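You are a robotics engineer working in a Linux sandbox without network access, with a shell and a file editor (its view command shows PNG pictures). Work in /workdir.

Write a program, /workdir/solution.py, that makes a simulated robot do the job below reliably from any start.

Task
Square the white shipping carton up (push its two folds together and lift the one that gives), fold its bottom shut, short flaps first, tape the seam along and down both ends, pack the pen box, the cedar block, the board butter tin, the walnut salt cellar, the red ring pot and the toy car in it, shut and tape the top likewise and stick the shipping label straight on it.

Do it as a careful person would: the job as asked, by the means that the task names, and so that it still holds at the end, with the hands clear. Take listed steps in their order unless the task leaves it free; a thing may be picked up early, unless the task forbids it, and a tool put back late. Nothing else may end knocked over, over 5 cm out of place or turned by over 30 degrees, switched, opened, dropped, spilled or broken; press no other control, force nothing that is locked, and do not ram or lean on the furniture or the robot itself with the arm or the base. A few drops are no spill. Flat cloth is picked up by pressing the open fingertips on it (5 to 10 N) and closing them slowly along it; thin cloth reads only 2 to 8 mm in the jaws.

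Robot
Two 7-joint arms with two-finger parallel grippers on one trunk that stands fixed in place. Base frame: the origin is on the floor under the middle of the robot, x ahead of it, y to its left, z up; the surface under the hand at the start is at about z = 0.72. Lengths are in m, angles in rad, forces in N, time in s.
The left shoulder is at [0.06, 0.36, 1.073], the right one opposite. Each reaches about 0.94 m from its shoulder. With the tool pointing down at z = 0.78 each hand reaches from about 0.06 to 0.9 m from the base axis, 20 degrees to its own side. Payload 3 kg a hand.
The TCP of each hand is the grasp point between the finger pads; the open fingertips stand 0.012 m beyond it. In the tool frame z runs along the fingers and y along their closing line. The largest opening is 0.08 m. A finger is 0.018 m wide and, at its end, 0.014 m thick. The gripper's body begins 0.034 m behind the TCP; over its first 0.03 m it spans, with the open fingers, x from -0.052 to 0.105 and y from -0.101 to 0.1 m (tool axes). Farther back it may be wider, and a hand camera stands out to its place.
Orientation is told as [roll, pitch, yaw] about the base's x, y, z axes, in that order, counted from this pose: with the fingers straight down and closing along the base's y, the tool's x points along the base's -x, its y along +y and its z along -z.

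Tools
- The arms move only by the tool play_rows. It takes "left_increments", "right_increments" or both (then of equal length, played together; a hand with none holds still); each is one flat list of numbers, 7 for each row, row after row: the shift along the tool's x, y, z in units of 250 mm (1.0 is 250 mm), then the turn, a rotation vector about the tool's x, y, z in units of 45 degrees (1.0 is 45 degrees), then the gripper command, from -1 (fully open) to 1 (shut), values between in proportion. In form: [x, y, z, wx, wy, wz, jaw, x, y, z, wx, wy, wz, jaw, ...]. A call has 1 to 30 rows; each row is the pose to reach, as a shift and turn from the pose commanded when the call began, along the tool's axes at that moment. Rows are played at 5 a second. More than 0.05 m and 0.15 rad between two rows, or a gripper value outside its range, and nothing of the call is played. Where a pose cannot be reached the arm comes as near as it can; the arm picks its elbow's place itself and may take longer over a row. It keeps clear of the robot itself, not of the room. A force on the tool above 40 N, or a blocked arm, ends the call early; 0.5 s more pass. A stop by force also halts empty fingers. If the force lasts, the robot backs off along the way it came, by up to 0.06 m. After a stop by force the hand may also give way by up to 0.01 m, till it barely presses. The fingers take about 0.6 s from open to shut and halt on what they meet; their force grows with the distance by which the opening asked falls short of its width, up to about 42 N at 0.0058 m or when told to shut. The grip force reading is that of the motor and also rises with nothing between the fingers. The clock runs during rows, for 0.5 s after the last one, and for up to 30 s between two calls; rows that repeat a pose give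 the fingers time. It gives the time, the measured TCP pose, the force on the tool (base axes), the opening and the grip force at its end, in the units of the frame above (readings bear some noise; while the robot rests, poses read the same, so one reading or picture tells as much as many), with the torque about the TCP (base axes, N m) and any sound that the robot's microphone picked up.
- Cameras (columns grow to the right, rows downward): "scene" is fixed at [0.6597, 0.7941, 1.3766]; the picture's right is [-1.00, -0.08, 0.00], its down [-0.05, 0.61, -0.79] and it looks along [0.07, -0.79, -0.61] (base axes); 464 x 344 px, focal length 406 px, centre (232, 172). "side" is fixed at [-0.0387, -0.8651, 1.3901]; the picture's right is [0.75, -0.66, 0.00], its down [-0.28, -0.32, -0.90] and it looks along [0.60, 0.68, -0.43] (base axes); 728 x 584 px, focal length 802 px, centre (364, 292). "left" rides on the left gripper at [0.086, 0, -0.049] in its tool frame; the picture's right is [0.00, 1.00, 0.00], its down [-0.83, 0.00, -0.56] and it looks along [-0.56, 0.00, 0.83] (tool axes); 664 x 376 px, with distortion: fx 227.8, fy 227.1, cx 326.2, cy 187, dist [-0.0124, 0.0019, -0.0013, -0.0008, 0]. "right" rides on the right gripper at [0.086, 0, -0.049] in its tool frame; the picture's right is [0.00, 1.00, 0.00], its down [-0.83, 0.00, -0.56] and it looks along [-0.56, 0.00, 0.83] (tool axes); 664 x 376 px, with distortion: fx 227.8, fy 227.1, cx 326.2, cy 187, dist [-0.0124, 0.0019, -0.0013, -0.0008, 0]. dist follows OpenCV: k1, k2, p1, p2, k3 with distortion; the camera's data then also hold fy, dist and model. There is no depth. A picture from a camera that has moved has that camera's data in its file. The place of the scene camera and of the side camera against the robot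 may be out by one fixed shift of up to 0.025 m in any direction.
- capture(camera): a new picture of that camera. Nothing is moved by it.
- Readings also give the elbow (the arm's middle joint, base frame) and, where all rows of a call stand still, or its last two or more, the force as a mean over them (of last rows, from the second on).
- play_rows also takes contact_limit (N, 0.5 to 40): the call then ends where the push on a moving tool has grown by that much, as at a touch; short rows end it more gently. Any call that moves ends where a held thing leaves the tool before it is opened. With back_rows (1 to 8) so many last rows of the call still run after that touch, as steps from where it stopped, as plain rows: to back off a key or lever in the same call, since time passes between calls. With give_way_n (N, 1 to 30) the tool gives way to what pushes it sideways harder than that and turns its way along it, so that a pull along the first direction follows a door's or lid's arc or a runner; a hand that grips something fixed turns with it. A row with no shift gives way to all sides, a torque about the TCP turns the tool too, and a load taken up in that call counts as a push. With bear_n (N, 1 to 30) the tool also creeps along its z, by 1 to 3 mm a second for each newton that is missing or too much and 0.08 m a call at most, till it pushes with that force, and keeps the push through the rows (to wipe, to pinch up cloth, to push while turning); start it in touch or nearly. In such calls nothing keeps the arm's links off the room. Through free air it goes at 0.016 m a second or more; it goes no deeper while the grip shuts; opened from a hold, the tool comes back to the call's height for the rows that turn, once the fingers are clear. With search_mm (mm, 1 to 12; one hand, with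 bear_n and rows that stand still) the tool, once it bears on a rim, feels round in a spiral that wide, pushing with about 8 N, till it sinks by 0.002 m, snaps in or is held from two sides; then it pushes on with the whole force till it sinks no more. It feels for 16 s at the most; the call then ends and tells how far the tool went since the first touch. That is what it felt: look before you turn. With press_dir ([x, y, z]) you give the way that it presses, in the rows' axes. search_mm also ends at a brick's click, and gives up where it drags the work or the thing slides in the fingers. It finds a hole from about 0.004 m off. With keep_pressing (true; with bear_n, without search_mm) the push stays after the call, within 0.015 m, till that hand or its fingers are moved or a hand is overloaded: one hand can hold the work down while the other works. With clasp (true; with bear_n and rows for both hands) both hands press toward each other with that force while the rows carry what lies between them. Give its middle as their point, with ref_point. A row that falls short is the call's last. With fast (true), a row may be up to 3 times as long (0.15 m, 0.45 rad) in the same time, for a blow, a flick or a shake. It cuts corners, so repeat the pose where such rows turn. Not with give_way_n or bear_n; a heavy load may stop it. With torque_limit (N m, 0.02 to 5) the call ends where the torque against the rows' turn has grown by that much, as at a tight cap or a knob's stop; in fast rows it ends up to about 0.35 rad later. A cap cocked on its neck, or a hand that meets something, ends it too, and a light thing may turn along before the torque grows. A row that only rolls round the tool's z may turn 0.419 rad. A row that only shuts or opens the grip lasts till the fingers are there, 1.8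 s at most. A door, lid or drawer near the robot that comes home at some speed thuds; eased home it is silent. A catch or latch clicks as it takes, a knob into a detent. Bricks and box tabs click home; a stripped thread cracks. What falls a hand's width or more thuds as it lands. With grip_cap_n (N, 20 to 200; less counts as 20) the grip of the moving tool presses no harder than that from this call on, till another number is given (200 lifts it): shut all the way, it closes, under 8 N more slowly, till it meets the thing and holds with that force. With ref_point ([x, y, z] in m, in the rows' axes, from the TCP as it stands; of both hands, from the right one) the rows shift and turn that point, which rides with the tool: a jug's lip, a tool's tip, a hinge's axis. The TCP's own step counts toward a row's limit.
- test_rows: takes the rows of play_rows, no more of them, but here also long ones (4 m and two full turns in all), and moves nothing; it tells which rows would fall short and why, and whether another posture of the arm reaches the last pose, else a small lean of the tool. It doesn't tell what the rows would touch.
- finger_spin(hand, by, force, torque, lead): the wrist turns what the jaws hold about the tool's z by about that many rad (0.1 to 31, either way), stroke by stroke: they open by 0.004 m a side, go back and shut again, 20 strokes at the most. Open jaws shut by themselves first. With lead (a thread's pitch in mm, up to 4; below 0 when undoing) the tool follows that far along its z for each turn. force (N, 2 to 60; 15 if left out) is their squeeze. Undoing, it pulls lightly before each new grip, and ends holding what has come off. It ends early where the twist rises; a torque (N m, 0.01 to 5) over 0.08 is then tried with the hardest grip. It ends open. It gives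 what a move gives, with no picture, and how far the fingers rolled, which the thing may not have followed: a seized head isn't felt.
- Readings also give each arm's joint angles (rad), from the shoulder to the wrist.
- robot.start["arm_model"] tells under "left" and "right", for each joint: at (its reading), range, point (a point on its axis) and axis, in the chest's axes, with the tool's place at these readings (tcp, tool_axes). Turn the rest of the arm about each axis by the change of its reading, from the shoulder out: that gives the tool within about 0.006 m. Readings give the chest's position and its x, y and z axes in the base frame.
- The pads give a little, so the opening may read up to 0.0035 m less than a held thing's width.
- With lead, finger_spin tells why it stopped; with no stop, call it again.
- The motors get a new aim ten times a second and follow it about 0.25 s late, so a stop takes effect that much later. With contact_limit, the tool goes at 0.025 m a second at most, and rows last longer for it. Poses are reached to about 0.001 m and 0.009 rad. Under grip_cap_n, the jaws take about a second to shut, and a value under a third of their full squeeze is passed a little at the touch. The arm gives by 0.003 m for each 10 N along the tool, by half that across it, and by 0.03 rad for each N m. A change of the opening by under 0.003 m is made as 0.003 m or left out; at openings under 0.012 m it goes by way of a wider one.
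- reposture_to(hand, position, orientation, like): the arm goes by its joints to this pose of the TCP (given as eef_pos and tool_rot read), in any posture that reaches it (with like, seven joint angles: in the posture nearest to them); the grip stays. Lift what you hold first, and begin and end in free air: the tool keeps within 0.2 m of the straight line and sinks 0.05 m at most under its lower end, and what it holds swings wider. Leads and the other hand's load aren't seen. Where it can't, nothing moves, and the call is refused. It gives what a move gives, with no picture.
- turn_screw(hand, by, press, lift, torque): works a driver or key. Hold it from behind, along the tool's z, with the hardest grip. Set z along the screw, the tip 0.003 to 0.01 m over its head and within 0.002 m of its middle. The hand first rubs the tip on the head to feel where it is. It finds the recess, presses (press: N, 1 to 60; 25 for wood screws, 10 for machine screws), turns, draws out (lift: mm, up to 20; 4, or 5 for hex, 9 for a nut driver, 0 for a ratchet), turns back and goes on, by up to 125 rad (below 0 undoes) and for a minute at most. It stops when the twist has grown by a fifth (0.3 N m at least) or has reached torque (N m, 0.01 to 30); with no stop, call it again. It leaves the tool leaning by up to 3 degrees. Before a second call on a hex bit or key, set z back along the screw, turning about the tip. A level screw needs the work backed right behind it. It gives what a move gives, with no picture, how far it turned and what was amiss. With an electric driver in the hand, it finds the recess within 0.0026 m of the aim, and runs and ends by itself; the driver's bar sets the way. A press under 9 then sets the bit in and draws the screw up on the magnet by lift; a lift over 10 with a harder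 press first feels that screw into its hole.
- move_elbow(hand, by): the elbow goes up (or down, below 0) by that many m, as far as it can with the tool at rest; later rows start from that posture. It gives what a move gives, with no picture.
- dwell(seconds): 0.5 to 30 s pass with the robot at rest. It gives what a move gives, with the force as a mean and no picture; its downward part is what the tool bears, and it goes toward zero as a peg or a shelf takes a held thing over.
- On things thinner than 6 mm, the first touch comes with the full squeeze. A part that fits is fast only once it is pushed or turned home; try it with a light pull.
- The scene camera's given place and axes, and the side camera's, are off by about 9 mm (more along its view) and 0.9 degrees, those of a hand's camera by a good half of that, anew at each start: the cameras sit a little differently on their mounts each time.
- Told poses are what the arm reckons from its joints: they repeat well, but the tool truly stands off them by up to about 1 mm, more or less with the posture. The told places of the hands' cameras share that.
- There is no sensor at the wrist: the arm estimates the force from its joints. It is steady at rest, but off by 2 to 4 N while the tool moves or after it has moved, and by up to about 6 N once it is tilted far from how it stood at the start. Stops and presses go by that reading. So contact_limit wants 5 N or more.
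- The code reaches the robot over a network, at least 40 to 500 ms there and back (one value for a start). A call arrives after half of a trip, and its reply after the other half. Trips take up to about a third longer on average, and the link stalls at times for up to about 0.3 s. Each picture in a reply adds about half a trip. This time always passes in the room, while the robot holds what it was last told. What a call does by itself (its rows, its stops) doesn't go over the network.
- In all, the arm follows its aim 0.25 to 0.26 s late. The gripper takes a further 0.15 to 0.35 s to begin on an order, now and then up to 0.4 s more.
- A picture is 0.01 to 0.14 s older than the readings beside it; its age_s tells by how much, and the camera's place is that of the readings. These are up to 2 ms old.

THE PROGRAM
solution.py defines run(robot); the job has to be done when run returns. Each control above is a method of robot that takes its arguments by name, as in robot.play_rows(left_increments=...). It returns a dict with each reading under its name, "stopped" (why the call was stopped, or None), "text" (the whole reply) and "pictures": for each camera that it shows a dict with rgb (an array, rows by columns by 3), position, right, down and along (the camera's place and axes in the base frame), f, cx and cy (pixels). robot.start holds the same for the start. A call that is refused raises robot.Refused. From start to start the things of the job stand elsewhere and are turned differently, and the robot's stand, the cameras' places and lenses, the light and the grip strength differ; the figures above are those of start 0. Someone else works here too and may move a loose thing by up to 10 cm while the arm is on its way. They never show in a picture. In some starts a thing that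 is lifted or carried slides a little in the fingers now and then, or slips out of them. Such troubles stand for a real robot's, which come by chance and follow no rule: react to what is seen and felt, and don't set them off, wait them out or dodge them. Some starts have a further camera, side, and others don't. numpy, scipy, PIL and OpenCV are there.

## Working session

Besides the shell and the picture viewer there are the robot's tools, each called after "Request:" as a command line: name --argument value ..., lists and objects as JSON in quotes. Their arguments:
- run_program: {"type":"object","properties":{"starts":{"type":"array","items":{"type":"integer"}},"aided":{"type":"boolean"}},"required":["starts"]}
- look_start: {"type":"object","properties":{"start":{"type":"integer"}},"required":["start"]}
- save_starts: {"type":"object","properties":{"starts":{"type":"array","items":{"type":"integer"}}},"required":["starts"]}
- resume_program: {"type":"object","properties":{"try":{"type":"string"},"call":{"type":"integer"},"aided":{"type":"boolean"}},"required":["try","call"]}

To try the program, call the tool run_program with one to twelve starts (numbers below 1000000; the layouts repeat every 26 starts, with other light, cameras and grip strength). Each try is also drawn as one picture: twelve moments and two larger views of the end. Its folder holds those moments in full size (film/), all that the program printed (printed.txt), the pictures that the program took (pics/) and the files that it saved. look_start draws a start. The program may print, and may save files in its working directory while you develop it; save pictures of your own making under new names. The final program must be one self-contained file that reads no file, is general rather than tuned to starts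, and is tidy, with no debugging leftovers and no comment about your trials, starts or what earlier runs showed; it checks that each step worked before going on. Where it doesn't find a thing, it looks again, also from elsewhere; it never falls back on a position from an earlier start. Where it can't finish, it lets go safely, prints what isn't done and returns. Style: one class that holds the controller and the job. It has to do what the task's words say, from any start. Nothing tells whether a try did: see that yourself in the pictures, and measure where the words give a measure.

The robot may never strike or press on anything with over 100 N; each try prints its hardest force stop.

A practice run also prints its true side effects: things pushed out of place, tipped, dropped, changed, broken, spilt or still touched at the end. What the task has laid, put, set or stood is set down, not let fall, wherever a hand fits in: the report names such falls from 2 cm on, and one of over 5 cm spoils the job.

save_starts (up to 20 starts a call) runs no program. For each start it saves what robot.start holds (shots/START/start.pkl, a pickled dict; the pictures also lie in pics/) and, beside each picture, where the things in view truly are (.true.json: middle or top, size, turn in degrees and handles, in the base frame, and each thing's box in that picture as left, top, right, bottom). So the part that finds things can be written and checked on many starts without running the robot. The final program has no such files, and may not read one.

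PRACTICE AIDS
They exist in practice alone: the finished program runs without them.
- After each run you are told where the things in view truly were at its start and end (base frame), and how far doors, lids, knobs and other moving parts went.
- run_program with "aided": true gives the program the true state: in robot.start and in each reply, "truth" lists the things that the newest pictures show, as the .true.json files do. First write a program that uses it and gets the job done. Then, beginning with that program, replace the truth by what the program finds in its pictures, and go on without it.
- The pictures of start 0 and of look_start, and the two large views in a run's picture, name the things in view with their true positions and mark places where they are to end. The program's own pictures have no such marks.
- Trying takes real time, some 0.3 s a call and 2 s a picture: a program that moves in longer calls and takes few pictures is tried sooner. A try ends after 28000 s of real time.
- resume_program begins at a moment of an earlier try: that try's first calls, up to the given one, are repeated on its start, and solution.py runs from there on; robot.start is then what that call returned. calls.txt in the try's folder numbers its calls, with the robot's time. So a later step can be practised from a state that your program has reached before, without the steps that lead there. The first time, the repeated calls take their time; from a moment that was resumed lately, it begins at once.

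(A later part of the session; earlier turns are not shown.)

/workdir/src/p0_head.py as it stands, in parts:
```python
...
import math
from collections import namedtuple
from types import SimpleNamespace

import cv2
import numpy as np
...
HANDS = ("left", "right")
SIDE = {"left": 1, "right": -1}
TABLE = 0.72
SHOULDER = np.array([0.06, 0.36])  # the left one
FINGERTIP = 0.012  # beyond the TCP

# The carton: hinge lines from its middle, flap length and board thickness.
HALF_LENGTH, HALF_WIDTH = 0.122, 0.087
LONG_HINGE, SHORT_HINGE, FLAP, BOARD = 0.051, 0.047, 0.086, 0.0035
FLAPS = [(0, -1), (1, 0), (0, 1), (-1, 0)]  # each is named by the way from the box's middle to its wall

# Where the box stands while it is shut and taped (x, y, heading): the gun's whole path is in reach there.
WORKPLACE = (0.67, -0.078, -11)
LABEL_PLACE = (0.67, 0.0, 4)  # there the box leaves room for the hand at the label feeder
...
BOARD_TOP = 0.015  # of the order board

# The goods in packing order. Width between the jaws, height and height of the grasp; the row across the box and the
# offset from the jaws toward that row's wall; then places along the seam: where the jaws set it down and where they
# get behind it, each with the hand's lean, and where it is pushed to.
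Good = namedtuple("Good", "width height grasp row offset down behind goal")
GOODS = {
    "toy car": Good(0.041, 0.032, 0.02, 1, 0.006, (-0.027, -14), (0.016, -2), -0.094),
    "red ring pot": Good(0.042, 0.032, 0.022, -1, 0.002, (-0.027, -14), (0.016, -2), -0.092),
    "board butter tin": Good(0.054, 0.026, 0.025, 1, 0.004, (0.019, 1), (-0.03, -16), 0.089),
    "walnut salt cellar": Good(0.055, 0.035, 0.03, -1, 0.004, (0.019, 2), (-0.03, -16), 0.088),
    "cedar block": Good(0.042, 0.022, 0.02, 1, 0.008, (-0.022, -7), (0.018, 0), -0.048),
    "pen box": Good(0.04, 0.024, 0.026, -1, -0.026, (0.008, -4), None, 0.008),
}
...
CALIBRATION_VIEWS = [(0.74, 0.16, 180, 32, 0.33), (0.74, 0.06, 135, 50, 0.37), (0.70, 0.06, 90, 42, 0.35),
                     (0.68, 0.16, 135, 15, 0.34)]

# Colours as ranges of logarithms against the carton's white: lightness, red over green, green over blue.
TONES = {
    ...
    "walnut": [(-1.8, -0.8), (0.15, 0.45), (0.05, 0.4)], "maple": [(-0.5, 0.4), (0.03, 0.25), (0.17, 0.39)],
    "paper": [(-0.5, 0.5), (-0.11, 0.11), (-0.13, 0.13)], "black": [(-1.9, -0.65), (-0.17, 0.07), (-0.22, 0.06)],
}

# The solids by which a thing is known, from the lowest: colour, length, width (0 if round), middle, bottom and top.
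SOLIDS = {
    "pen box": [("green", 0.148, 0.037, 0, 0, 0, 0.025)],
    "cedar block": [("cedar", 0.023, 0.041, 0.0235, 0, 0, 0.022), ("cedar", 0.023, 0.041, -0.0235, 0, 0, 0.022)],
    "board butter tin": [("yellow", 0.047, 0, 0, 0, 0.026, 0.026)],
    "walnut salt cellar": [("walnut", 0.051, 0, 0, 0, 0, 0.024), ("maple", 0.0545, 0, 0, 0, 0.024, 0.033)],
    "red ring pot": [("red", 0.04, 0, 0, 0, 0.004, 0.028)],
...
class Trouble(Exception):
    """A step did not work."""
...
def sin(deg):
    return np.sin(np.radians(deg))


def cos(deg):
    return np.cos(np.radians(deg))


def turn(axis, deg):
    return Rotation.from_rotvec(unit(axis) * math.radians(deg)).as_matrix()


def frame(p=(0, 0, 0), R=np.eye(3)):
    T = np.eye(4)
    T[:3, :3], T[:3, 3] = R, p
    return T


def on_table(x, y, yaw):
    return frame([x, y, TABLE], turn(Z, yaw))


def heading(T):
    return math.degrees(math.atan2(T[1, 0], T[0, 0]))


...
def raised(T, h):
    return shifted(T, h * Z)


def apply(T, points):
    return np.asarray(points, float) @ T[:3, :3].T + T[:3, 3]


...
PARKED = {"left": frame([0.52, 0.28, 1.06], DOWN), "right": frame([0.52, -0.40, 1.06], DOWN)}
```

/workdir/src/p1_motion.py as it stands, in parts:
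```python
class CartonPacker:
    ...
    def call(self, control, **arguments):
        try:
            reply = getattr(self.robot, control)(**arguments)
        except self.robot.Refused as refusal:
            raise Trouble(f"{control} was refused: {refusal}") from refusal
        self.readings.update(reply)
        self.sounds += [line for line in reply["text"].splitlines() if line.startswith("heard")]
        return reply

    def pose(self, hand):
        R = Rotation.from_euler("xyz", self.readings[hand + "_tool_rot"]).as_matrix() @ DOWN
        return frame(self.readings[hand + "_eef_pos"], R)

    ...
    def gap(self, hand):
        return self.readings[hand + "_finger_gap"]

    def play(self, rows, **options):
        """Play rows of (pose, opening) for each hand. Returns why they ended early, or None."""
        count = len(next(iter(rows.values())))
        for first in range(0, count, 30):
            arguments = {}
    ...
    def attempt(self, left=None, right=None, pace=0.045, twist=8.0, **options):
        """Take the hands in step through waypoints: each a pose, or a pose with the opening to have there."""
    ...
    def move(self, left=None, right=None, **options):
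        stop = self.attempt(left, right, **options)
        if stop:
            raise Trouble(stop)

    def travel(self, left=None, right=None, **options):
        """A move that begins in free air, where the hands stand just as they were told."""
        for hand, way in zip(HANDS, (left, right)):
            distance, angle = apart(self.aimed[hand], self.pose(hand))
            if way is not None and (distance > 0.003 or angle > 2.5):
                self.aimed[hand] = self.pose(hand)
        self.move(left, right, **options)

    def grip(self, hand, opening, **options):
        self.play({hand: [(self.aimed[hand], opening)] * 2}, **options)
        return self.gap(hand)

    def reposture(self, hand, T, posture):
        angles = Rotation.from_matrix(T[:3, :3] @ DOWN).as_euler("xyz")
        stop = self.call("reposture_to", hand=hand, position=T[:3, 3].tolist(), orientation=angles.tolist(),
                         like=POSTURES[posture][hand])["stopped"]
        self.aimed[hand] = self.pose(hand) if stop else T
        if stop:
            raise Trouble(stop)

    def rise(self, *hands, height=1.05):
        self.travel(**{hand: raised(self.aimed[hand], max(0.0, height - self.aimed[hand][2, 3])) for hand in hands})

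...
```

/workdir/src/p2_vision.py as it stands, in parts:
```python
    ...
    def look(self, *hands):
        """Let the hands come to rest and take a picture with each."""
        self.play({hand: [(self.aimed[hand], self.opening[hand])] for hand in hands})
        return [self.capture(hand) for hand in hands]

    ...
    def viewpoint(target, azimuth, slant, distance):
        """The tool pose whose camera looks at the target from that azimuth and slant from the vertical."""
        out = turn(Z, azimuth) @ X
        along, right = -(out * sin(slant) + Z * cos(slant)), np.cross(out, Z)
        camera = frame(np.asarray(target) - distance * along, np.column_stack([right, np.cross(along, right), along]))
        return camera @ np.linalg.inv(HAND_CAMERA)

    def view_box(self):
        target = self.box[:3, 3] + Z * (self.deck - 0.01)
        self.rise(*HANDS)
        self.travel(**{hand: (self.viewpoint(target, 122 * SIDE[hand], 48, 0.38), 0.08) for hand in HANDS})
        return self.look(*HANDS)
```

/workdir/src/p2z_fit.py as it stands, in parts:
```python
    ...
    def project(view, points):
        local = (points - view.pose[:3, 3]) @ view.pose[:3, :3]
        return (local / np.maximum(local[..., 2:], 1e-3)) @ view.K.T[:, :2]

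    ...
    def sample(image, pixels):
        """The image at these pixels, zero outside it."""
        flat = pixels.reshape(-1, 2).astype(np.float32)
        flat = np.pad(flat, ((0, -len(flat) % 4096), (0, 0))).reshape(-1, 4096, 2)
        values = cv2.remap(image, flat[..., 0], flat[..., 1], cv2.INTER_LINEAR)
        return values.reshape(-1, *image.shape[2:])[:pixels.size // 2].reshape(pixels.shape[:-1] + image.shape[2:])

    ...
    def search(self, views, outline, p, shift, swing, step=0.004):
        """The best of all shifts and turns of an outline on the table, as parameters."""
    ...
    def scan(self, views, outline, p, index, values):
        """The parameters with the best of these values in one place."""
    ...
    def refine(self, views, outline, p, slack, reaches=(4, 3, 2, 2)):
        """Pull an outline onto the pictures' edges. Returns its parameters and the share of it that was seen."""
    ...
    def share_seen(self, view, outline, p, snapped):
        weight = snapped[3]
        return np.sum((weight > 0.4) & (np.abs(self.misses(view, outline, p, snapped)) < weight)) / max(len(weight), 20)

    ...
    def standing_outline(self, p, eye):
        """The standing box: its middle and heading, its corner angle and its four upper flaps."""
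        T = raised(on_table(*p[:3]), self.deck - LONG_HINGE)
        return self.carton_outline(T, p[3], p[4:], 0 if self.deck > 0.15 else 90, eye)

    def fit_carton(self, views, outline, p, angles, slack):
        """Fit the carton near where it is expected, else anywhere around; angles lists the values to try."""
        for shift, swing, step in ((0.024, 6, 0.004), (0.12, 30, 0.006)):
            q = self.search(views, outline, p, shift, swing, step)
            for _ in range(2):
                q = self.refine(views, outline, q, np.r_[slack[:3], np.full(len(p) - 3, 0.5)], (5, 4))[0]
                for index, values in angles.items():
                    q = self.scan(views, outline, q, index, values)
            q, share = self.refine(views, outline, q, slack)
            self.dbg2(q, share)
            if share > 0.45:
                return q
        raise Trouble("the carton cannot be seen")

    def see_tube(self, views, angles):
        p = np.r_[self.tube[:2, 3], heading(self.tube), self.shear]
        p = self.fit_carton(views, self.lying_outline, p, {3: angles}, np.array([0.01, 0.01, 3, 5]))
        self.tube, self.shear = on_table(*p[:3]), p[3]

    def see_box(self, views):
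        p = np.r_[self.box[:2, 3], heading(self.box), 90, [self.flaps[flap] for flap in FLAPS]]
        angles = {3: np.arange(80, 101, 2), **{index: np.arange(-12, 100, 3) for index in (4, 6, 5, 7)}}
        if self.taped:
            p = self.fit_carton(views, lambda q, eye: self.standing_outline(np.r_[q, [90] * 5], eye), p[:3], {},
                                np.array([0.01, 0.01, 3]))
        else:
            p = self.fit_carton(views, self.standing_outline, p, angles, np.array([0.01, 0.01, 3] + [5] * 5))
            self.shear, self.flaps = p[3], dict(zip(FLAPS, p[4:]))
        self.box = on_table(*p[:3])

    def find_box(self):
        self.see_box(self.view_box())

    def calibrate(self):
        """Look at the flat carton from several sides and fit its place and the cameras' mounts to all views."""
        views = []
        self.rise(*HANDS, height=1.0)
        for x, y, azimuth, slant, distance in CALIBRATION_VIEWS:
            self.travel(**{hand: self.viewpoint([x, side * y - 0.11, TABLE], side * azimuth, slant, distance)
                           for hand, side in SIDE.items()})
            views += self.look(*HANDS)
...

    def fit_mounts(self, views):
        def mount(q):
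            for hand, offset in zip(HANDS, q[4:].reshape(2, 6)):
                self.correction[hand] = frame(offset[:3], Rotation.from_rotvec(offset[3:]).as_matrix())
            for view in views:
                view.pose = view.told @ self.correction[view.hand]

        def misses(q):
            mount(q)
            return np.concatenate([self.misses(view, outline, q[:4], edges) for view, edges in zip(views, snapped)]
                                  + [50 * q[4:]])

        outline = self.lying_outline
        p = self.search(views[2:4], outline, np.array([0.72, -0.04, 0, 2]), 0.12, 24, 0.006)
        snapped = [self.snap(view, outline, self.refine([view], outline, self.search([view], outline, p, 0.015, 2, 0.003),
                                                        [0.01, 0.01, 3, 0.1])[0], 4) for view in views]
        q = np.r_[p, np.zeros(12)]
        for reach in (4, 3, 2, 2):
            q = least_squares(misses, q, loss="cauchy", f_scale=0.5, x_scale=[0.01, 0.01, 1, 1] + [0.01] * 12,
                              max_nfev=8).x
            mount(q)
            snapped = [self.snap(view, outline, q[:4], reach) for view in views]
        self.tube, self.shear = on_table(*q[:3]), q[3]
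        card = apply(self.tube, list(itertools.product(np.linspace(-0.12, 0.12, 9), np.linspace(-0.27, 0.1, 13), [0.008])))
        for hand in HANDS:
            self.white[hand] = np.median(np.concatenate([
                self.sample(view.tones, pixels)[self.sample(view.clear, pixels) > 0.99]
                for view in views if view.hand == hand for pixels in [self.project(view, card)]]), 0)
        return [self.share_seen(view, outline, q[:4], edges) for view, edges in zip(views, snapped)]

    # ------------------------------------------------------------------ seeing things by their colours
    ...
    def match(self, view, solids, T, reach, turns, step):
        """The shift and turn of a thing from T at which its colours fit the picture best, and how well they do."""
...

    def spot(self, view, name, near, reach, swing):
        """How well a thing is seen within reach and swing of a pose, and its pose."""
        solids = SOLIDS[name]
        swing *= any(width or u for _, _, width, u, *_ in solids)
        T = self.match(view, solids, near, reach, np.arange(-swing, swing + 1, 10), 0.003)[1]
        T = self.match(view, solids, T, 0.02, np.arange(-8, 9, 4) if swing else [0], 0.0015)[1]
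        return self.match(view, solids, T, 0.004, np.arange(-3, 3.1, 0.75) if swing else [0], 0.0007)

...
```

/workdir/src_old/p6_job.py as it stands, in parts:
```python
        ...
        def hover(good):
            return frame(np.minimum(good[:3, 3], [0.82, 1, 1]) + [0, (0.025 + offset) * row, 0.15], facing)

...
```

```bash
        first, across = self.at_long_flap(-1, self.flaps[0, -1]), self.box[:3, 1]
        self.travel([(raised(holder, 0.12), 0.08), raised(holder, 0.05)],
                    [(raised(first, 0.06), 0.06), raised(first, 0.015)])
        self.move(left=holder, contact_limit=14)
        self.move(right=first, pace=0.005)
        self.move(right=self.long_arc(-1, self.flaps[0, -1], 40), pace=0.02)
        self.move(left=[shifted(holder, 0.11 * Z + 0.01 * across), shifted(holder, 0.13 * Z + 0.1 * across)], pace=0.02)
        self.move(right=self.long_arc(-1, 40, 92), pace=0.02)
        self.flaps.update({(0, -1): 42, (1, 0): 87, (-1, 0): 87})
        self.move(right=self.long_arc(-1, 90, 40, 0)[::2]
                  + [raised(self.at_long_flap(-1, 40), 0.03), shifted(first, 0.05 * Z - 0.1 * across)], pace=0.02)

    def fold_left_flap(self):
        first = self.at_long_flap(1, self.flaps[0, 1])
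        self.travel(left=[(raised(first, 0.06), 0.06), raised(first, 0.01)], right=PARKED["right"])
        self.move(left=first, pace=0.005)
        self.move(left=self.long_arc(1, self.flaps[0, 1], 92), pace=0.02)
        self.flaps[0, 1] = 42
        self.move(left=self.long_arc(1, 90, 40, 0)[::2] + [raised(self.at_long_flap(1, 40), 0.05)], pace=0.02)

EOF
cat > src/p5_job.py <<'EOF'
    # ------------------------------------------------------------------ taping
    # A station of the gun is its roller's place along the seam, its height over the deck and the gun's slope.

    def straddle(self):
        """The left fingers press both long flaps shut near the close end, one on each."""
        pose = self.on_deck([-0.08, 0, 0.012], turn(Y, -15) @ aim(-Z, -X))
        self.travel(left=[(raised(pose, 0.113), 0.08), raised(pose, 0.075)])
        self.move(left=[raised(pose, 0.048), (raised(pose, 0.033), 0.06), (raised(pose, 0.018), 0.046),
                        (raised(pose, 0.007), 0.04), raised(pose, -0.002)], pace=0.005)
        if not 0.002 < self.give("left")[2] < 0.011:
            raise Trouble("the long flaps do not lie shut")

    def step_aside(self):
        """Take the left hand off the flaps and out to the box's side."""
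        up = raised(self.aimed["left"], 0.03)
        self.move(left=up, pace=0.01)
        self.move(left=(shifted(up, 0.1 * self.box[:3, 1] + 0.03 * Z), 0.06))

    def take_gun(self):
        """Take the gun close behind its roll, where a weak grip still presses the roller on."""
        def grasp(gun, forward=0.0):
            return gun @ frame([forward, 0, 0.029], DOWN @ turn(Y, -17))

        lookouts = [frame([0.70, -0.45, 1.0], DOWN), frame([0.62, -0.36, 1.08], DOWN),
                    self.viewpoint([0.76, -0.46, TABLE], -110, 35, 0.36)]
        gun = self.sight("right", "tape gun", [(lookout, on_table(0.75, -0.45, 0)) for lookout in lookouts])
        gun = self.home_in("right", "tape gun", gun, lambda T: T @ frame([-0.01, 0, 0.21], DOWN))
        if apart(gun, self.home_in("right", "tape gun", gun, lambda T: raised(grasp(T), 0.07)))[0] > 0.012:
            raise Trouble("the tape gun has moved")
        self.move(right=[(raised(grasp(gun), 0.05), 0.06), grasp(gun)], contact_limit=10)
        self.grip("right", 0.027)
        self.move(right=grasp(gun, 0.008), pace=0.002)
        if abs(self.grip("right", 0, grip_cap_n=200) - 0.022) > 0.003:
            raise Trouble("the jaws missed the tape gun's handle")
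        self.gun_rest = self.aimed["right"] if self.gun_rest is None else self.gun_rest
        self.roller, self.unload = frame(R=turn(Y, 17)) @ frame([-0.171, -0.0335, 0]), self.return_gun
        self.move(right=raised(self.aimed["right"], 0.02), pace=0.004)
        self.move(right=raised(self.aimed["right"], 0.23), pace=0.025)

    def gun_aloft(self):
        R = turn(Z, 30) @ turn(Y, -20) @ turn(X, 45) @ DOWN @ turn(Y, -17)
        return frame([0.70, -0.38, TABLE + self.deck + 0.21], R)

    def at_roller(self, along, height, slope):
        return self.on_deck([along, 0, height], aim(Y, -X * cos(slope) + Z * sin(slope))) @ np.linalg.inv(self.roller)

    def roll(self, *stations, pace=0.004, twist=4.0):
        self.move(right=[self.at_roller(*station) for station in stations], pace=pace, twist=twist)

    def press_roller(self, stations, normal, enough):
        """Step the roller into a face till the arm gives by enough. Returns the last station and the give."""
        for station in stations:
            self.roll(station)
            give = self.give("right", self.roller[:3, 3]) @ self.box[:3, :3] @ normal
            if give > enough:
                break
        if give < 0.4 * enough:
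            raise Trouble("the roller does not meet the box")
        return station, give

    def tape_far_end(self):
        self.move(right=[self.gun_aloft(), self.at_roller(0.15, 0.04, 84), self.at_roller(0.147, -0.046, 95)], twist=6)
        along = self.press_roller([(u, -0.046, 95) for u in np.arange(0.131, 0.118, -0.003)], X, 0.0075)[0][0]
        self.roll((along - 0.002, -0.035, 95), (along - 0.004, -0.006, 95))
        self.roll((0.128, 0, 94), (0.133, 0.011, 90), (0.125, 0.023, 85), (0.111, 0.023, 80), twist=3)

    def tape_seam(self):
        """Press the roller on the flaps, which tells how far it stands out of the hand, and run it along the seam."""
        (_, height, _), give = self.press_roller([(0.11, h, 80) for h in np.arange(0.0165, -0.002, -0.003)], Z, 0.0035)
        self.roller = self.roller @ frame((0.0138 - height - give) * X)
        self.roll((0.11, 0.0098, 80), (0.05, 0.0098, 80), pace=0.005)
        aside = self.on_deck([0, 0.068, 0.0095], turn(X, -40) @ aim(-Z, Y))
        self.step_aside()
        self.move(left=[shifted(aside, 0.06 * self.box[:3, 1] + 0.04 * Z), raised(aside, 0.02)])
        self.move(left=aside, pace=0.005)
        self.roll((-0.112, 0.0098, 70), pace=0.008)

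    def tape_close_end(self):
        """Go wide round the edge, down the wall, and tip the gun till its blade cuts the tape."""
        self.roll((-0.118, 0.017, 60), (-0.133, 0.014, 40), (-0.145, 0.002, 20), (-0.145, -0.009, 14))
        steady = self.on_deck([0.035, 0.058, 0.0085], turn(X, -10) @ aim(-Z, Y))
        self.move(left=[raised(self.aimed["left"], 0.015), raised(steady, 0.015)], pace=0.015)
        self.move(left=steady, pace=0.005)
        along = self.press_roller([(u, -0.009, 14) for u in np.arange(-0.136, -0.123, 0.002)], -X, 0.003)[0][0]
        self.roll((along + 0.001, -0.046, 14))
        self.strips += "rip" in self.sounds
        self.sounds = ""
        for slope in (40, 44, 48, 51):
            self.roll((along + 0.00015 * (slope - 10), -0.046, slope), twist=3)
            if "snap" in self.sounds:
                break

    def return_gun(self):
        """Take the gun off the box, the left hand out of its way, and lay it down where it was."""
        roller = np.linalg.inv(self.on_deck([0, 0, 0])) @ self.aimed["right"] @ self.roller
        along, across, height = roller[:3, 3]
        slope = math.degrees(math.atan2(roller[2, 0], -roller[0, 0]))
        way = []
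        if abs(across) < 0.03:
            along = np.clip(1.4 * along, -0.17, 0.15) if height < 0.005 else along
            self.attempt(right=self.at_roller(along, height + 0.02 * (height >= 0.005), slope), pace=0.006)
            way = [self.at_roller(along, 0.05, np.clip(slope, 60, 84)), self.at_roller(max(along, -0.05), 0.08, 72)]
        if self.aimed["left"][2, 3] < TABLE + self.deck + 0.05:
            self.step_aside()
            self.park("left")
        self.move(right=way + [self.gun_aloft(), raised(self.gun_rest, 0.22)], twist=7)
        if self.put_down("right", self.gun_rest):
            self.gun_rest = None

    def tape(self):
        """Up the far end, along the seam and down the close end in one strip."""
        if not self.stands_at(WORKPLACE):
            return self.place_box(WORKPLACE)
        self.travel(right=PARKED["right"])
        self.straddle()
        self.take_gun()
        self.sounds = ""
        self.tape_far_end()
        self.tape_seam()
        self.tape_close_end()
        self.return_gun()
        self.reset(*HANDS)

    def is_taped(self):
        """Whether the pictures show tape all along the seam and down both ends, and the gun is back."""
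        if not self.strips or self.gun_rest is not None:
            return False
        self.travel(left=PARKED["left"],
                    right=self.viewpoint(self.on_deck([HALF_LENGTH, 0, -0.04])[:3, 3], heading(self.box) - 55, 47, 0.2))
        far = self.look("right")
        self.park("right")
        patch = np.array(list(itertools.product((-0.002, 0.002), (-0.012, -0.006, 0.006, 0.012))))
        depths = (0.009, 0.027, 0.044)[:3 if self.strips == 1 else 2]
        seam = [[[u + a, b, 0.002] for a, b in patch] for u in np.arange(-0.11, 0.12, 0.02)]
        ends = [[[[end * 0.124, b, a - depth] for a, b in patch] for depth in depths] for end in (1, -1)]
        return all(np.max([self.coverage(view, "tape", apply(self.on_deck([0, 0, 0]), points)) for view in views], 0).min() > 0.5
                   for views, points in ((self.views, seam), (far, ends[0]), (self.views, ends[1])))

EOF
cat > src/p6_job.py <<'EOF'
    # ------------------------------------------------------------------ packing

    def find_good(self, name):
        """Look for a good on the order board, then beside the box and in it."""
        yaw = -90 + (0, -40, 40)[self.tries % 3] * GOODS[name].row  # tells where the jaws go round a round good
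        x, y = self.box[:2, 3]
        lookouts = [(frame([0.72, 0.22, 0.98], DOWN), (0.77, 0.22)),
                    (frame([0.68, 0.14, 1.02], turn(Z, -50) @ DOWN), (0.72, 0.12)),
                    (frame([x + 0.03, y, 1.02], turn(Z, heading(self.box)) @ DOWN), (x, y)),
                    (frame([x - 0.03, y - 0.05, 1.0], turn(Z, heading(self.box) - 80) @ DOWN), (x, y)),
                    (frame([0.62, 0.3, 1.05], DOWN), (0.77, 0.28))]
        return self.sight("left", name, [(lookout, raised(on_table(*middle, yaw), BOARD_TOP)) for lookout, middle in lookouts])

    @staticmethod
    def over_good(good, row, offset, height, lean=None):
        """The left hand over a good, jaws across it; far from the shoulder it leans outward to reach."""
        R = turn(Z, 55 * row + wrap(heading(good) - 90 + 35 * row, 180)) @ DOWN
        place = good[:3, 3] + offset * R[:, 0] + height * Z
        if lean is None:
            lean = np.interp(np.linalg.norm(place[:2] - SHOULDER), [0.778, 0.81, 0.835], [0, 8, 16])
        return frame(place, turn(R[:, 0], math.copysign(lean, -R[1, 0])) @ R)

    def draw_nearer(self, name, good):
        """Press the farther fingertip on a good that lies beyond reach and drag it toward the robot."""
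        row = GOODS[name].row

        def touch(T):
            over = self.over_good(T, row, -0.02 * row, GOODS[name].height, 13)
            pose = shifted(over, -FINGERTIP * over[:3, 2] - 0.04 * over[:3, 1] * np.sign(over[0, 1]))
            return shifted(pose, X * min(0.005, 0.833 - np.linalg.norm(pose[:2, 3] - SHOULDER)))

        good = self.home_in("left", name, good, lambda T: shifted(touch(T), [-0.04, 0, 0.07]))
        self.move(left=raised(touch(good), 0.04))
        self.move(left=raised(touch(good), 0.008), contact_limit=10)
        self.move(left=raised(touch(good), -0.005), pace=0.003)
        outward = unit(self.aimed["left"][:3, 1] * self.aimed["left"][0, 1] * [1, 1, 0])
        self.move(left=shifted(self.aimed["left"], (0.79 - good[0, 3]) * outward), pace=0.005)
        self.move(left=raised(self.aimed["left"], 0.1))

    def pick(self, name, good):
        """Take a good and lift it over the flaps' height."""
        width, waist, _, height, row, offset = GOODS[name][:6]
        good = self.home_in("left", name, good, lambda T: raised(self.over_good(T, row, offset, height), 0.06))
        grasp = self.over_good(good, row, offset, height)
        self.move(left=raised(grasp, 0.035))
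        self.grip("left", width + 0.016)
        self.move(left=grasp, contact_limit=10)
        gap = self.grip("left", 0, grip_cap_n=20)
        if gap < 0.012 or abs(gap - waist) > 0.004 * (1 + self.tries) ** 2:
            raise Trouble(f"the jaws missed the {name}")
        self.unload = partial(self.put_down, "left", grasp)
        self.move(left=raised(grasp, 0.02), pace=0.007)
        self.move(left=self.lifted("left", TABLE + 0.233), pace=0.03)

    def in_box(self, row, height, along=0.0, lean=0.0):
        """The left hand inside the box, with its camera turned away from that row's wall."""
        return self.box @ frame([along, row * 0.026 + self.midway(), FLOOR + height], turn(Y, -lean) @ aim(-Z, -row * Y))

    def set_down(self, name):
        """Lower the held good into the middle of the box, where the hand fits, till it stands."""
        good, at, gap = GOODS[name], partial(self.in_box, GOODS[name].row), self.gap("left")
        along, lean = good.down
        standing = good.grasp * cos(lean) + good.width / 2 * abs(sin(lean))
        self.travel(left=[at(0.225), at(0.205)], pace=0.03)
        if not self.attempt(left=[at(0.075), at(standing + 0.014, along, lean)], contact_limit=12):
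            self.attempt(left=at(standing - 0.001, along, lean), contact_limit=8)
        if self.grip("left", 0) < gap / 2:
            raise Trouble(f"the {name} has left the jaws")
        if self.aimed["left"][2, 3] - at(standing)[2, 3] > (0.045 if self.tries else 0.018):
            raise Trouble(f"something is in the way of the {name}")
        self.grip("left", max(good.width, gap) + 0.008)
        self.unload = None
        self.packed.add(name)
        self.move(left=[(raised(self.aimed["left"], 0.003), max(good.width, gap) + 0.016),
                        at(good.height + 0.022, 0.014 * np.sign(good.goal))], pace=0.008, twist=4)

    def push_aside(self, name):
        """Get the shut fingers behind a good and open them, so that a finger's back pushes it to its end of the box."""
        good, at = GOODS[name], partial(self.in_box, GOODS[name].row)
        end, face, low = np.sign(good.goal), abs(good.goal) - good.width / 2 - 0.018, max(0.024, good.height - 0.003)
        self.move(left=(at(good.height + 0.023, *good.behind), 0), pace=0.012, twist=6)
        self.grip("left", 0)
        self.move(left=at(good.height + 0.007, *good.behind), contact_limit=8)
        self.move(left=[at(low, -0.008 * end, -4), at(low, min(face, 0.014) * end, 1.5 * end - 3.5)], pace=0.004, twist=3)
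        self.move(left=[(self.aimed["left"], opening) for opening in np.linspace(0, 2 * max(face - 0.014, 0), 8)])
        self.move(left=(at(low + 0.004, 0, -2), 0.01), pace=0.01)

    def fetch_from_wall(self, name, good):
        """Make room for the hand at a good that lies close beside the box, and move it to the order board."""
        self.drag_box(shifted(self.box, -0.1 * self.box[:3, 1]))
        self.park("right")
        self.pick(name, self.find_good(name))
        self.put_down("left", self.over_good(good, GOODS[name].row, GOODS[name].offset, GOODS[name].grasp))

    def pack(self, name):
        if not self.stands_at(WORKPLACE):
            return self.place_box(WORKPLACE)
        self.travel(right=PARKED["right"])
        good = self.find_good(name)
        if np.linalg.norm(good[:2, 3] - SHOULDER) > 0.815:
            self.draw_nearer(name, good)
            good = self.find_good(name)
        self.pick(name, good)
        self.set_down(name)
        if GOODS[name].behind:
            self.push_aside(name)
        row = GOODS[name].row
        self.move(left=[raised(self.aimed["left"], 0.03), self.in_box(row, 0.08), self.in_box(row, 0.25)], pace=0.025)

EOF
cat > src/p7_job.py <<'EOF'
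    # ------------------------------------------------------------------ the label

    @staticmethod
    def at_label(edge, back, up, pitch):
        """The right hand behind a label's edge, with one finger above the other."""
        return edge @ frame([-back, 0, up], aim([cos(pitch), 0, -sin(pitch)], -Y))

    def take_label(self):
        """Pinch the label's overhanging edge and draw it off its feeder."""
        self.travel(left=PARKED["left"])
        lookouts = [self.viewpoint([0.93, -0.3, 0.79], azimuth, 50, 0.3) for azimuth in (180, -140)]
        feeder = self.sight("right", "shipping label", [(lookout, on_table(0.93, -0.3, -90)) for lookout in lookouts])
        feeder = self.home_in("right", "shipping label", feeder,
                              lambda T: self.viewpoint(T[:3, 3] + 0.075 * Z, heading(T) - 90, 50, 0.21))
        edge = feeder @ frame([0, -0.05, 0.08], turn(Z, 90))
        self.reposture("right", self.at_label(edge, 0.08, 0.14, 30), "label")
        self.travel(right=(self.at_label(edge, 0.035, 0, 30), 0.034))
        self.grip("right", 0.034)
        self.move(right=self.at_label(edge, 0, 0, 30), contact_limit=8)
        self.move(right=(self.at_label(edge, -0.001, 0.006, 30), 0.012))
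        self.move(right=[(self.at_label(edge, -0.002, 0.009, 30), 0)] * 3, grip_cap_n=20)
        self.grip("right", 0)
        self.move(right=self.at_label(edge, 0.012, 0.022, 30), pace=0.005)
        self.move(right=[self.at_label(edge, 0.054, 0.053, 30), self.at_label(edge, 0.12, 0.16, 40)], pace=0.012)

    def at_wiper(self, along, across, height, swing=-10, lean=26):
        """The shut left fingertips, leaning so that they slide on the box's top."""
        R = turn(Z, swing) @ turn(X, -lean) @ aim(-Z, Y)
        return self.on_deck([along, LABEL_LINE + across, height + 0.0045] - FINGERTIP * R[:, 2], R)

    def lay_label(self):
        """Lay the label along the left flap; the left hand pins it while the right slips out."""
        edge, pin = self.on_deck([-0.045, LABEL_LINE, 0.002]), partial(self.at_wiper, swing=-32, lean=33)
        self.travel([(pin(0.06, 0.14, 0.15), 0), pin(0.06, 0.1, 0.06)], self.at_label(edge, 0, 0.14, 40), pace=0.025)
        self.move(right=[self.at_label(edge, -0.008, 0.075, 40), self.at_label(edge, 0, 0.037, 46)], pace=0.005)
        self.move(left=[pin(0.045, 0.02, 0.025), pin(0.042, 0, 0.01)], pace=0.015)
        self.move(left=pin(0.042, 0, -0.002), pace=0.003)
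        self.grip("right", 0.016)
        self.move(right=self.at_label(edge, 0.035, 0.04, 48), pace=0.003)
        self.travel(right=self.at_label(edge, 0.1, 0.16, 45))
        self.reset("right")

    def wipe_label(self):
        """The right hand holds the box while the left wipes the label down in three lines."""
        hold = self.on_deck([0, -0.068, 0.0105], turn(X, 40) @ aim(-Z, -Y))
        self.travel(right=[(shifted(hold, 0.08 * Z - 0.08 * self.box[:3, 1]), 0.06), raised(hold, 0.02)])
        self.move(right=hold, pace=0.005)
        self.move(left=[self.at_wiper(0.03, 0, -0.002), self.at_wiper(-0.052, 0, -0.002)], pace=0.008, twist=4)
        for across in (-0.026, 0.026):
            self.move(left=[raised(self.aimed["left"], 0.014), self.at_wiper(0.052, across, 0.01)], pace=0.02)
            self.move(left=self.at_wiper(0.052, across, -0.002), pace=0.004)
            self.move(left=self.at_wiper(-0.052, across, -0.002), pace=0.008)
        self.move(raised(self.aimed["left"], 0.04), raised(hold, 0.04))
        self.reset(*HANDS)

    def label(self):
        if not self.stands_at(LABEL_PLACE):
            return self.place_box(LABEL_PLACE)
        self.take_label()
        self.lay_label()
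        self.wipe_label()

    def label_outline(self, p, eye):
        T, t = raised(on_table(*p), self.deck + 0.002), np.linspace(-0.9, 0.9, 14)[:, None]
        inward = np.repeat([X, -X, Y, -Y], len(t), 0)
        along = np.cross(Z, inward)
        points = (np.tile(t, (4, 1)) * along - inward) * [0.057, 0.038, 0]
        return apply(T, points), along @ T[:3, :3].T, inward @ T[:3, :3].T, np.ones(len(points), bool)

    def is_labelled(self):
        """Whether the pictures show the label straight on the box's top, where it covers the tape's edge."""
        p = np.r_[self.on_deck([-0.007, LABEL_LINE, 0])[:2, 3], heading(self.box)]
        p, share = self.refine(self.views, self.label_outline, self.search(self.views, self.label_outline, p, 0.03, 10, 0.003),
                               np.array([0.01, 0.01, 3]))
        return share > 0.6 and abs(p[2] - heading(self.box)) < 6

    # ------------------------------------------------------------------ the job

    def steps(self):
        """The job in its order. Each step has its words, its action and the test of whether it is done."""
        def folded(flap, angle):
            return self.flaps[flap] > angle

        def shutting(face):
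            return [(f"fold the {face}'s first short flap", partial(self.fold_short_flap, 1), partial(folded, (1, 0), 57)),
                    (f"fold the {face}'s other short flap", partial(self.fold_short_flap, -1), partial(folded, (-1, 0), 57)),
                    ("set the box right for taping", partial(self.place_box, WORKPLACE), partial(self.stands_at, WORKPLACE)),
                    (f"fold the {face}'s first long flap", self.fold_right_flap, partial(folded, (0, -1), 30)),
                    (f"fold the {face}'s other long flap", self.fold_left_flap, partial(folded, (0, 1), 30)),
                    (f"tape the {face}", self.tape, self.is_taped)]

        return [("push the carton's folds together", self.push_folds, lambda: self.shear > 7),
                ("square the carton up", self.break_creases, lambda: self.shear > 60),
                ("stand it on end", self.stand_up, lambda: self.box is not None),
                *shutting("bottom"),
                ("turn the box over", self.turn_over, lambda: self.deck == UPRIGHT),
                *[(f"pack the {name}", partial(self.pack, name), partial(self.packed.__contains__, name)) for name in GOODS],
                *shutting("top"),
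                ("stick the label on", self.label, self.is_labelled)]

    def achieve(self, what, action, done):
        """Look, act and look again until a step is seen to be done. Returns whether it is."""
        troubled = False
        for self.tries in range(TRIES + 1):
            try:
                if troubled:
                    self.let_go()
                self.views, troubled = self.views or self.find_carton(), False
                if done():
                    return True
                if self.tries < TRIES:
                    self.views = None
                    action()
            except Trouble as trouble:
                print(f"While trying to {what}: {trouble}")
                self.views, troubled = None, True
        return False

    def run(self):
        steps = self.steps()
        while steps and self.achieve(*steps[0]):
            steps.pop(0)
        try:
            self.let_go() if steps else self.park(*HANDS)
        except Trouble as trouble:
            print(f"The hands could not be brought clear: {trouble}")
        print("Not done: " + "; ".join(step[0] for step in steps) + "." if steps else "The job is done.")
EOF
cat > src/p9_run.py <<'EOF'


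def run(robot):
    CartonPacker(robot).run()
EOF
sed -i 's/^LABEL_PLACE = \(.*\)$/LABEL_PLACE = \1\nLABEL_LINE = 0.042  # of the label, beside the seam/' src/p0_head.py && python3 build.py --final && wc -l solution.py
```

```text
1221 solution.pyTraceback (most recent call last):
  File "<stdin>", line 34, in <module>
ValueError: substring not found
```

```bash
cd /workdir && head -14 src/p1_motion.py; tail -4 src/p0_head.py; tail -5 src/p2_vision.py; head -5 src/p2z_fit.py
```

```text
class CartonPacker:
    """The controller of both arms and the packing job."""
    taped = False

    def __init__(self, robot):
        self.robot = robot
        self.readings = dict(robot.start)
        self.aimed = {hand: self.pose(hand) for hand in HANDS}
        self.opening = {hand: 0.08 for hand in HANDS}
        self.sounds = []
        self.correction = {hand: np.eye(4) for hand in HANDS}
        self.white = {}

    # ------------------------------------------------------------------ motion
HAND_CAMERA = frame([0.086, 0, -0.049], np.column_stack([Y, -unit([0.83, 0, 0.56]), unit([-0.56, 0, 0.83])]))
PARKED = {"left": frame([0.52, 0.28, 1.06], DOWN), "right": frame([0.52, -0.40, 1.06], DOWN)}


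        target = self.box[:3, 3] + Z * (self.deck - 0.01)
        self.rise(*HANDS)
        self.travel(**{hand: (self.viewpoint(target, 122 * SIDE[hand], 48, 0.38), 0.08) for hand in HANDS})
        return self.look(*HANDS)

    # ------------------------------------------------------------------ fitting outlines to pictures
    # An outline is a function of parameters (x, y, heading, ...) and of the camera's place. It gives points on a
    # thing's edges, the edges' directions, the directions into their faces and which points are in sight.

    @staticmethod
```

```bash
cd /workdir && python3 - <<'EOF'
def edit(p, *pairs):
    s=open(p).read()
    for a,b in pairs:
        assert a in s, (p,a); s=s.replace(a,b)
    open(p,'w').write(s)
edit('src/p0_head.py',
('from collections import namedtuple\n','from collections import namedtuple\nfrom contextlib import suppress\nfrom functools import partial\n'),
('FINGERTIP = 0.012  # beyond the TCP\n','FINGERTIP = 0.012  # beyond the TCP\nTRIES = 5  # for each step of the job\n'),
('to its wall\n\n# Where the box','to its wall\nBOTTOM_UP, UPRIGHT = 0.187, 2 * LONG_HINGE + BOARD / 2  # the deck: how high its upper hinges stand\n\n# Where the box'),
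('''# The goods in packing order. Width between the jaws, height and height of the grasp; the row across the box and the
# offset from the jaws toward that row's wall; then places along the seam: where the jaws set it down and where they
# get behind it, each with the hand's lean, and where it is pushed to.
Good = namedtuple("Good", "width height grasp row offset down behind goal")''','''# The goods in packing order. Width, width where the jaws hold it, height and height of the grasp; the row across the
# box and the offset from the jaws toward that row's wall; then places along the seam: where the jaws set it down and
# where they get behind it, each with the hand's lean, and where it is pushed to.
Good = namedtuple("Good", "width waist height grasp row offset down behind goal")'''),
("Good(0.041, ","Good(0.041, 0.026, "),("Good(0.042, 0.032","Good(0.042, 0.041, 0.032"),("Good(0.054, ","Good(0.054, 0.053, "),("Good(0.055, ","Good(0.055, 0.054, "),("Good(0.042, 0.022","Good(0.042, 0.042, 0.022"),("Good(0.04, ","Good(0.04, 0.039, "),
('(0.68, 0.16, 135, 15, 0.34)]\n','(0.68, 0.16, 135, 15, 0.34)]\nCARTON_VIEWS = [(122, 48, 0.38), (100, 42, 0.36), (135, 52, 0.43)]  # for later looks: azimuth, slant, distance\n'),
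('''"black": [(-1.9, -0.65), (-0.17, 0.07), (-0.22, 0.06)],
''','''"black": [(-1.9, -0.65), (-0.17, 0.07), (-0.22, 0.06)],
    "board": [(-1.2, 0.3), (0.07, 0.24), (0.19, 0.45)], "table": [(-1.4, 0.4), (-0.08, 0.07), (-0.12, 0.12)],
'''))

p='src/p1_motion.py'; s=open(p).read()
s='''class CartonPacker:
    """The controller of both arms and the packing job."""

    def __init__(self, robot):
        self.robot = robot
        self.readings = dict(robot.start)
        self.aimed = {hand: self.pose(hand) for hand in HANDS}
        self.opening = dict.fromkeys(HANDS, 0.08)
        self.sounds = ""
        self.correction = {}  # of each hand camera's mount
        self.white = {}  # the carton's colour in each camera
        self.views = None  # the pictures of the carton, as long as nothing has been done to it since
        self.tube = None  # the lowest wall of the lying carton
        self.shear = 0  # the angle between its walls
        self.box = None  # the standing carton
        self.deck = BOTTOM_UP
        self.flaps = dict.fromkeys(FLAPS, 0)  # how far the upper flaps lean in
        self.strips = 0  # of tape on the upper seam
        self.roller = None  # the tape gun's, in the right tool's frame
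        self.gun_rest = None  # the grasp at which the gun was picked up
        self.packed = set()
        self.unload = None  # puts back what a hand holds
        self.tries = 0  # that the present step has had

'''+s[s.index('    # ------'):s.index('    def rise(self')]+'''    def lifted(self, hand, height=1.05):
        return raised(self.aimed[hand], max(0.0, height - self.aimed[hand][2, 3]))

    def rise(self, *hands, height=1.05):
        self.travel(**{hand: self.lifted(hand, height) for hand in hands})

    def park(self, *hands):
        """Straight up, then out of the other hand's way with open jaws."""
        self.travel(**{hand: [self.lifted(hand), (PARKED[hand], 0.08)] for hand in hands})

    def reset(self, *hands):
        """Park the hands with their arms in the usual posture."""
        for hand in hands:
            stop = self.attempt(**{hand: self.lifted(hand)})
            if self.aimed[hand][2, 3] < 0.98:
                raise Trouble(stop)
            self.reposture(hand, PARKED[hand], "ready")

    def put_down(self, hand, rest):
        """Set what the hand holds down at this grasp, unless it is gone. Returns whether it was still there."""
        held = self.grip(hand, 0) > 0.008
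        if held:
            self.move(**{hand: [self.lifted(hand, rest[2, 3] + 0.22), raised(rest, 0.22), raised(rest, 0.025)]}, pace=0.03)
            self.attempt(**{hand: rest}, pace=0.004, contact_limit=10)
            self.grip(hand, self.gap(hand) + 0.024)
        self.unload = None
        self.attempt(**{hand: self.lifted(hand, rest[2, 3] + 0.05)}, pace=0.012)
        return held

    def let_go(self):
        """Put back what the hands hold, back them off along their fingers and park them."""
        if self.unload:
            self.unload()
        self.attempt(**{hand: [(self.aimed[hand], min(0.08, self.gap(hand) + 0.01))] * 4
                        + [self.aimed[hand] @ frame(-0.03 * Z)] for hand in HANDS}, pace=0.01)
        self.reset(*HANDS)

'''
open(p,'w').write(s)
edit(p,('''        self.sounds += [line for line in reply["text"].splitlines() if line.startswith("heard")]
''','''        self.sounds += "".join(line for line in reply["text"].splitlines() if line.startswith("heard"))
'''),('''        return self.readings[hand + "_finger_gap"]
''','''        return self.readings[hand + "_finger_gap"]

    def give(self, hand, point=(0, 0, 0)):
        """How far a point that rides with the tool is pushed from where it was told to go."""
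        return apply(self.pose(hand), point) - apply(self.aimed[hand], point)
'''),("(distance > 0.003 or angle > 2.5)","(distance > 0.0025 or angle > 2.5)"))

p='src/p2_vision.py'; s=open(p).read(); open(p,'w').write(s[:s.index('    def view_box')])

p='src/p2z_fit.py'; s=open(p).read()
a=s.index('    def fit_carton'); b=s.index('    def fit_mounts')
s=s[:a]+'''    def fit_carton(self, views, outline, p, angles, slack):
        """Fit the carton near where it is expected, else anywhere around; angles lists the values to try."""
        for shift, swing, step in ((0.024, 6, 0.004), (0.12, 46, 0.006)):
            q = self.search(views, outline, p, shift, swing, step)
            for _ in range(2):
                q = self.refine(views, outline, q, np.r_[slack[:3], np.full(len(p) - 3, 0.5)], (5, 4))[0]
                for index, values in angles.items():
                    q = self.scan(views, outline, q, index, values)
            q, share = self.refine(views, outline, q, slack)
            if share > 0.5:
                return q
        raise Trouble("the carton cannot be seen")

    def see_tube(self, views):
        p = np.r_[self.tube[:2, 3], heading(self.tube), self.shear]
        p = self.fit_carton(views, self.lying_outline, p, {3: np.arange(0, 110, 2)}, np.array([0.01, 0.01, 3, 5]))
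        self.tube, self.shear = on_table(*p[:3]), p[3]

    def see_box(self, views):
        p = np.r_[self.box[:2, 3], heading(self.box), 90, [self.flaps[flap] for flap in FLAPS]]
        slack = np.array([0.01, 0.01, 3] + [5] * 5)
        if self.strips:
            p = self.fit_carton(views, lambda q, eye: self.standing_outline(np.r_[q, [90] * 5], eye), p[:3], {}, slack[:3])
        else:
            angles = {3: np.arange(80, 101, 2), **{index: np.arange(-12, 100, 3) for index in (4, 6, 5, 7)}}
            p = self.fit_carton(views, self.standing_outline, p, angles, slack)
            self.flaps = dict(zip(FLAPS, p[4:]))
        self.box = on_table(*p[:3])

    def find_carton(self):
        """Look at the carton with both hands' cameras, if need be from other places. Returns the views."""
        if self.tube is None:
            return self.calibrate()
        if self.box is None:
            see, target = self.see_tube, apply(self.tube, [0, -0.085 * cos(self.shear), 0.14 * sin(self.shear)])
        else:
            see, target = self.see_box, apply(self.box, (self.deck - 0.01) * Z)
        for azimuth, slant, distance in CARTON_VIEWS:
            self.rise(*HANDS)
            self.travel(**{hand: (self.viewpoint(target, side * azimuth, slant, distance), 0.08)
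                           for hand, side in SIDE.items()})
            views = self.look(*HANDS)
            with suppress(Trouble):
                see(views)
                return views
        raise Trouble("the carton cannot be found")

    def calibrate(self):
        """Look at the flat carton from several sides and fit its place and the cameras' mounts to all views."""
        self.correction, views = {hand: np.eye(4) for hand in HANDS}, []
        self.rise(*HANDS, height=1.0)
        for x, y, azimuth, slant, distance in CALIBRATION_VIEWS:
            self.travel(**{hand: self.viewpoint([x, side * y - 0.11, TABLE], side * azimuth, slant,
                                                distance + 0.015 * self.tries) for hand, side in SIDE.items()})
            views += self.look(*HANDS)
        self.fit_mounts(views)
        return views

'''+s[b:]
a=s.index('    def spot(')
s=s[:a]+'''    def coverage(self, view, colour, points):
        """The share of these points that has that colour, over the last axis of points."""
        pixels = self.project(view, points)
        likeness = self.likeness(self.sample(view.tones, pixels) - self.white[view.hand], colour)
        return np.mean(likeness * self.sample(view.clear, pixels), -1)

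    def spot(self, view, name, near, reach):
        """How well a thing is seen within reach of a pose, and its pose."""
        solids = SOLIDS[name]
        turnable = any(width or u for _, _, width, u, *_ in solids)
        T = self.match(view, solids, near, reach, np.arange(0, 360, 10) if turnable else [0], 0.003)[1]
        if name in GOODS:
            ring = apply(T, [(GOODS[name].width / 2 + 0.015) * turn(Z, angle) @ X for angle in range(0, 360, 6)])
            T[2, 3] = TABLE + BOARD_TOP * (self.coverage(view, "board", ring) > self.coverage(view, "table", ring))
        T = self.match(view, solids, T, 0.02, np.arange(-8, 9, 4) if turnable else [0], 0.0015)[1]
        return self.match(view, solids, T, 0.004, np.arange(-3, 3.1, 0.75) if turnable else [0], 0.0007)

    def sight(self, hand, name, lookouts):
        """Look for a thing from one lookout after the other; each is a tool pose with the middle of what it covers."""
        best = (0.3, None)
        for lookout, area in lookouts:
            self.travel(**{hand: [self.lifted(hand, 0.97), (lookout, 0.08)]})
            best = max(best, self.spot(self.look(hand)[0], name, area, 0.24), key=lambda found: found[0])
            if best[0] > 0.55:
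                break
        if best[1] is None:
            raise Trouble(f"the {name} cannot be found")
        return best[1]

    def home_in(self, hand, name, T, hover):
        """Look at a thing from its hover pose till two looks agree."""
        for _ in range(3):
            self.travel(**{hand: [raised(hover(T), max(0.0, self.aimed[hand][2, 3] - hover(T)[2, 3])), hover(T)]})
            before = T
            score, T = self.spot(self.look(hand)[0], name, before, 0.06)
            if score < 0.3:
                break
            if np.linalg.norm(T[:2, 3] - before[:2, 3]) < 0.012:
                return T
        raise Trouble(f"the {name} is not where it was seen")

'''
open(p,'w').write(s)
edit(p,("0 if self.deck > 0.15 else 90","0 if self.deck == BOTTOM_UP else 90"),
("np.array([0.72, -0.04, 0, 2]), 0.12, 24, 0.006)","np.array([0.72, -0.04, 0, 2]), 0.12 + 0.02 * self.tries,\n                        24 + 6 * self.tries, 0.006)"),
('''        self.tube, self.shear = on_table(*q[:3]), q[3]
''','''        if min(self.share_seen(view, outline, q[:4], edges) for view, edges in zip(views, snapped)) < 0.65:
            raise Trouble("the flat carton cannot be seen")
        self.tube, self.shear = on_table(*q[:3]), q[3]
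'''),('''        return [self.share_seen(view, outline, q[:4], edges) for view, edges in zip(views, snapped)]
''',''))
EOF
python3 build.py --final && wc -l solution.py && sed -n 14,50p src/p0_head.py
```

```text
1288 solution.py
import numpy as np
from scipy.optimize import least_squares
from scipy.spatial.transform import Rotation

X, Y, Z = np.eye(3)
DOWN = np.diag([-1.0, 1.0, -1.0])
HANDS = ("left", "right")
SIDE = {"left": 1, "right": -1}
TABLE = 0.72
SHOULDER = np.array([0.06, 0.36])  # the left one
FINGERTIP = 0.012  # beyond the TCP
TRIES = 5  # for each step of the job

# The carton: hinge lines from its middle, flap length and board thickness.
HALF_LENGTH, HALF_WIDTH = 0.122, 0.087
LONG_HINGE, SHORT_HINGE, FLAP, BOARD = 0.051, 0.047, 0.086, 0.0035
FLAPS = [(0, -1), (1, 0), (0, 1), (-1, 0)]  # each is named by the way from the box's middle to its wall
BOTTOM_UP, UPRIGHT = 0.187, 2 * LONG_HINGE + BOARD / 2  # the deck: how high its upper hinges stand

# Where the box stands while it is shut and taped (x, y, heading): the gun's whole path is in reach there.
WORKPLACE = (0.67, -0.078, -11)
LABEL_PLACE = (0.67, 0.0, 4)  # there the box leaves room for the hand at the label feeder
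LABEL_LINE = 0.042  # of the label, beside the seam

FLOOR = 0.0075  # of the upright box, above the table
BOARD_TOP = 0.015  # of the order board

# The goods in packing order. Width, width where the jaws hold it, height and height of the grasp; the row across the
# box and the offset from the jaws toward that row's wall; then places along the seam: where the jaws set it down and
# where they get behind it, each with the hand's lean, and where it is pushed to.
Good = namedtuple("Good", "width waist height grasp row offset down behind goal")
GOODS = {
    "toy car": Good(0.041, 0.026, 0.032, 0.02, 1, 0.006, (-0.027, -14), (0.016, -2), -0.094),
    "red ring pot": Good(0.042, 0.041, 0.032, 0.022, -1, 0.002, (-0.027, -14), (0.016, -2), -0.092),
    "board butter tin": Good(0.054, 0.053, 0.026, 0.025, 1, 0.004, (0.019, 1), (-0.03, -16), 0.089),
    "walnut salt cellar": Good(0.055, 0.054, 0.035, 0.03, -1, 0.004, (0.019, 2), (-0.03, -16), 0.088),
    "cedar block": Good(0.042, 0.042, 0.022, 0.02, 1, 0.008, (-0.022, -7), (0.018, 0), -0.048),
```

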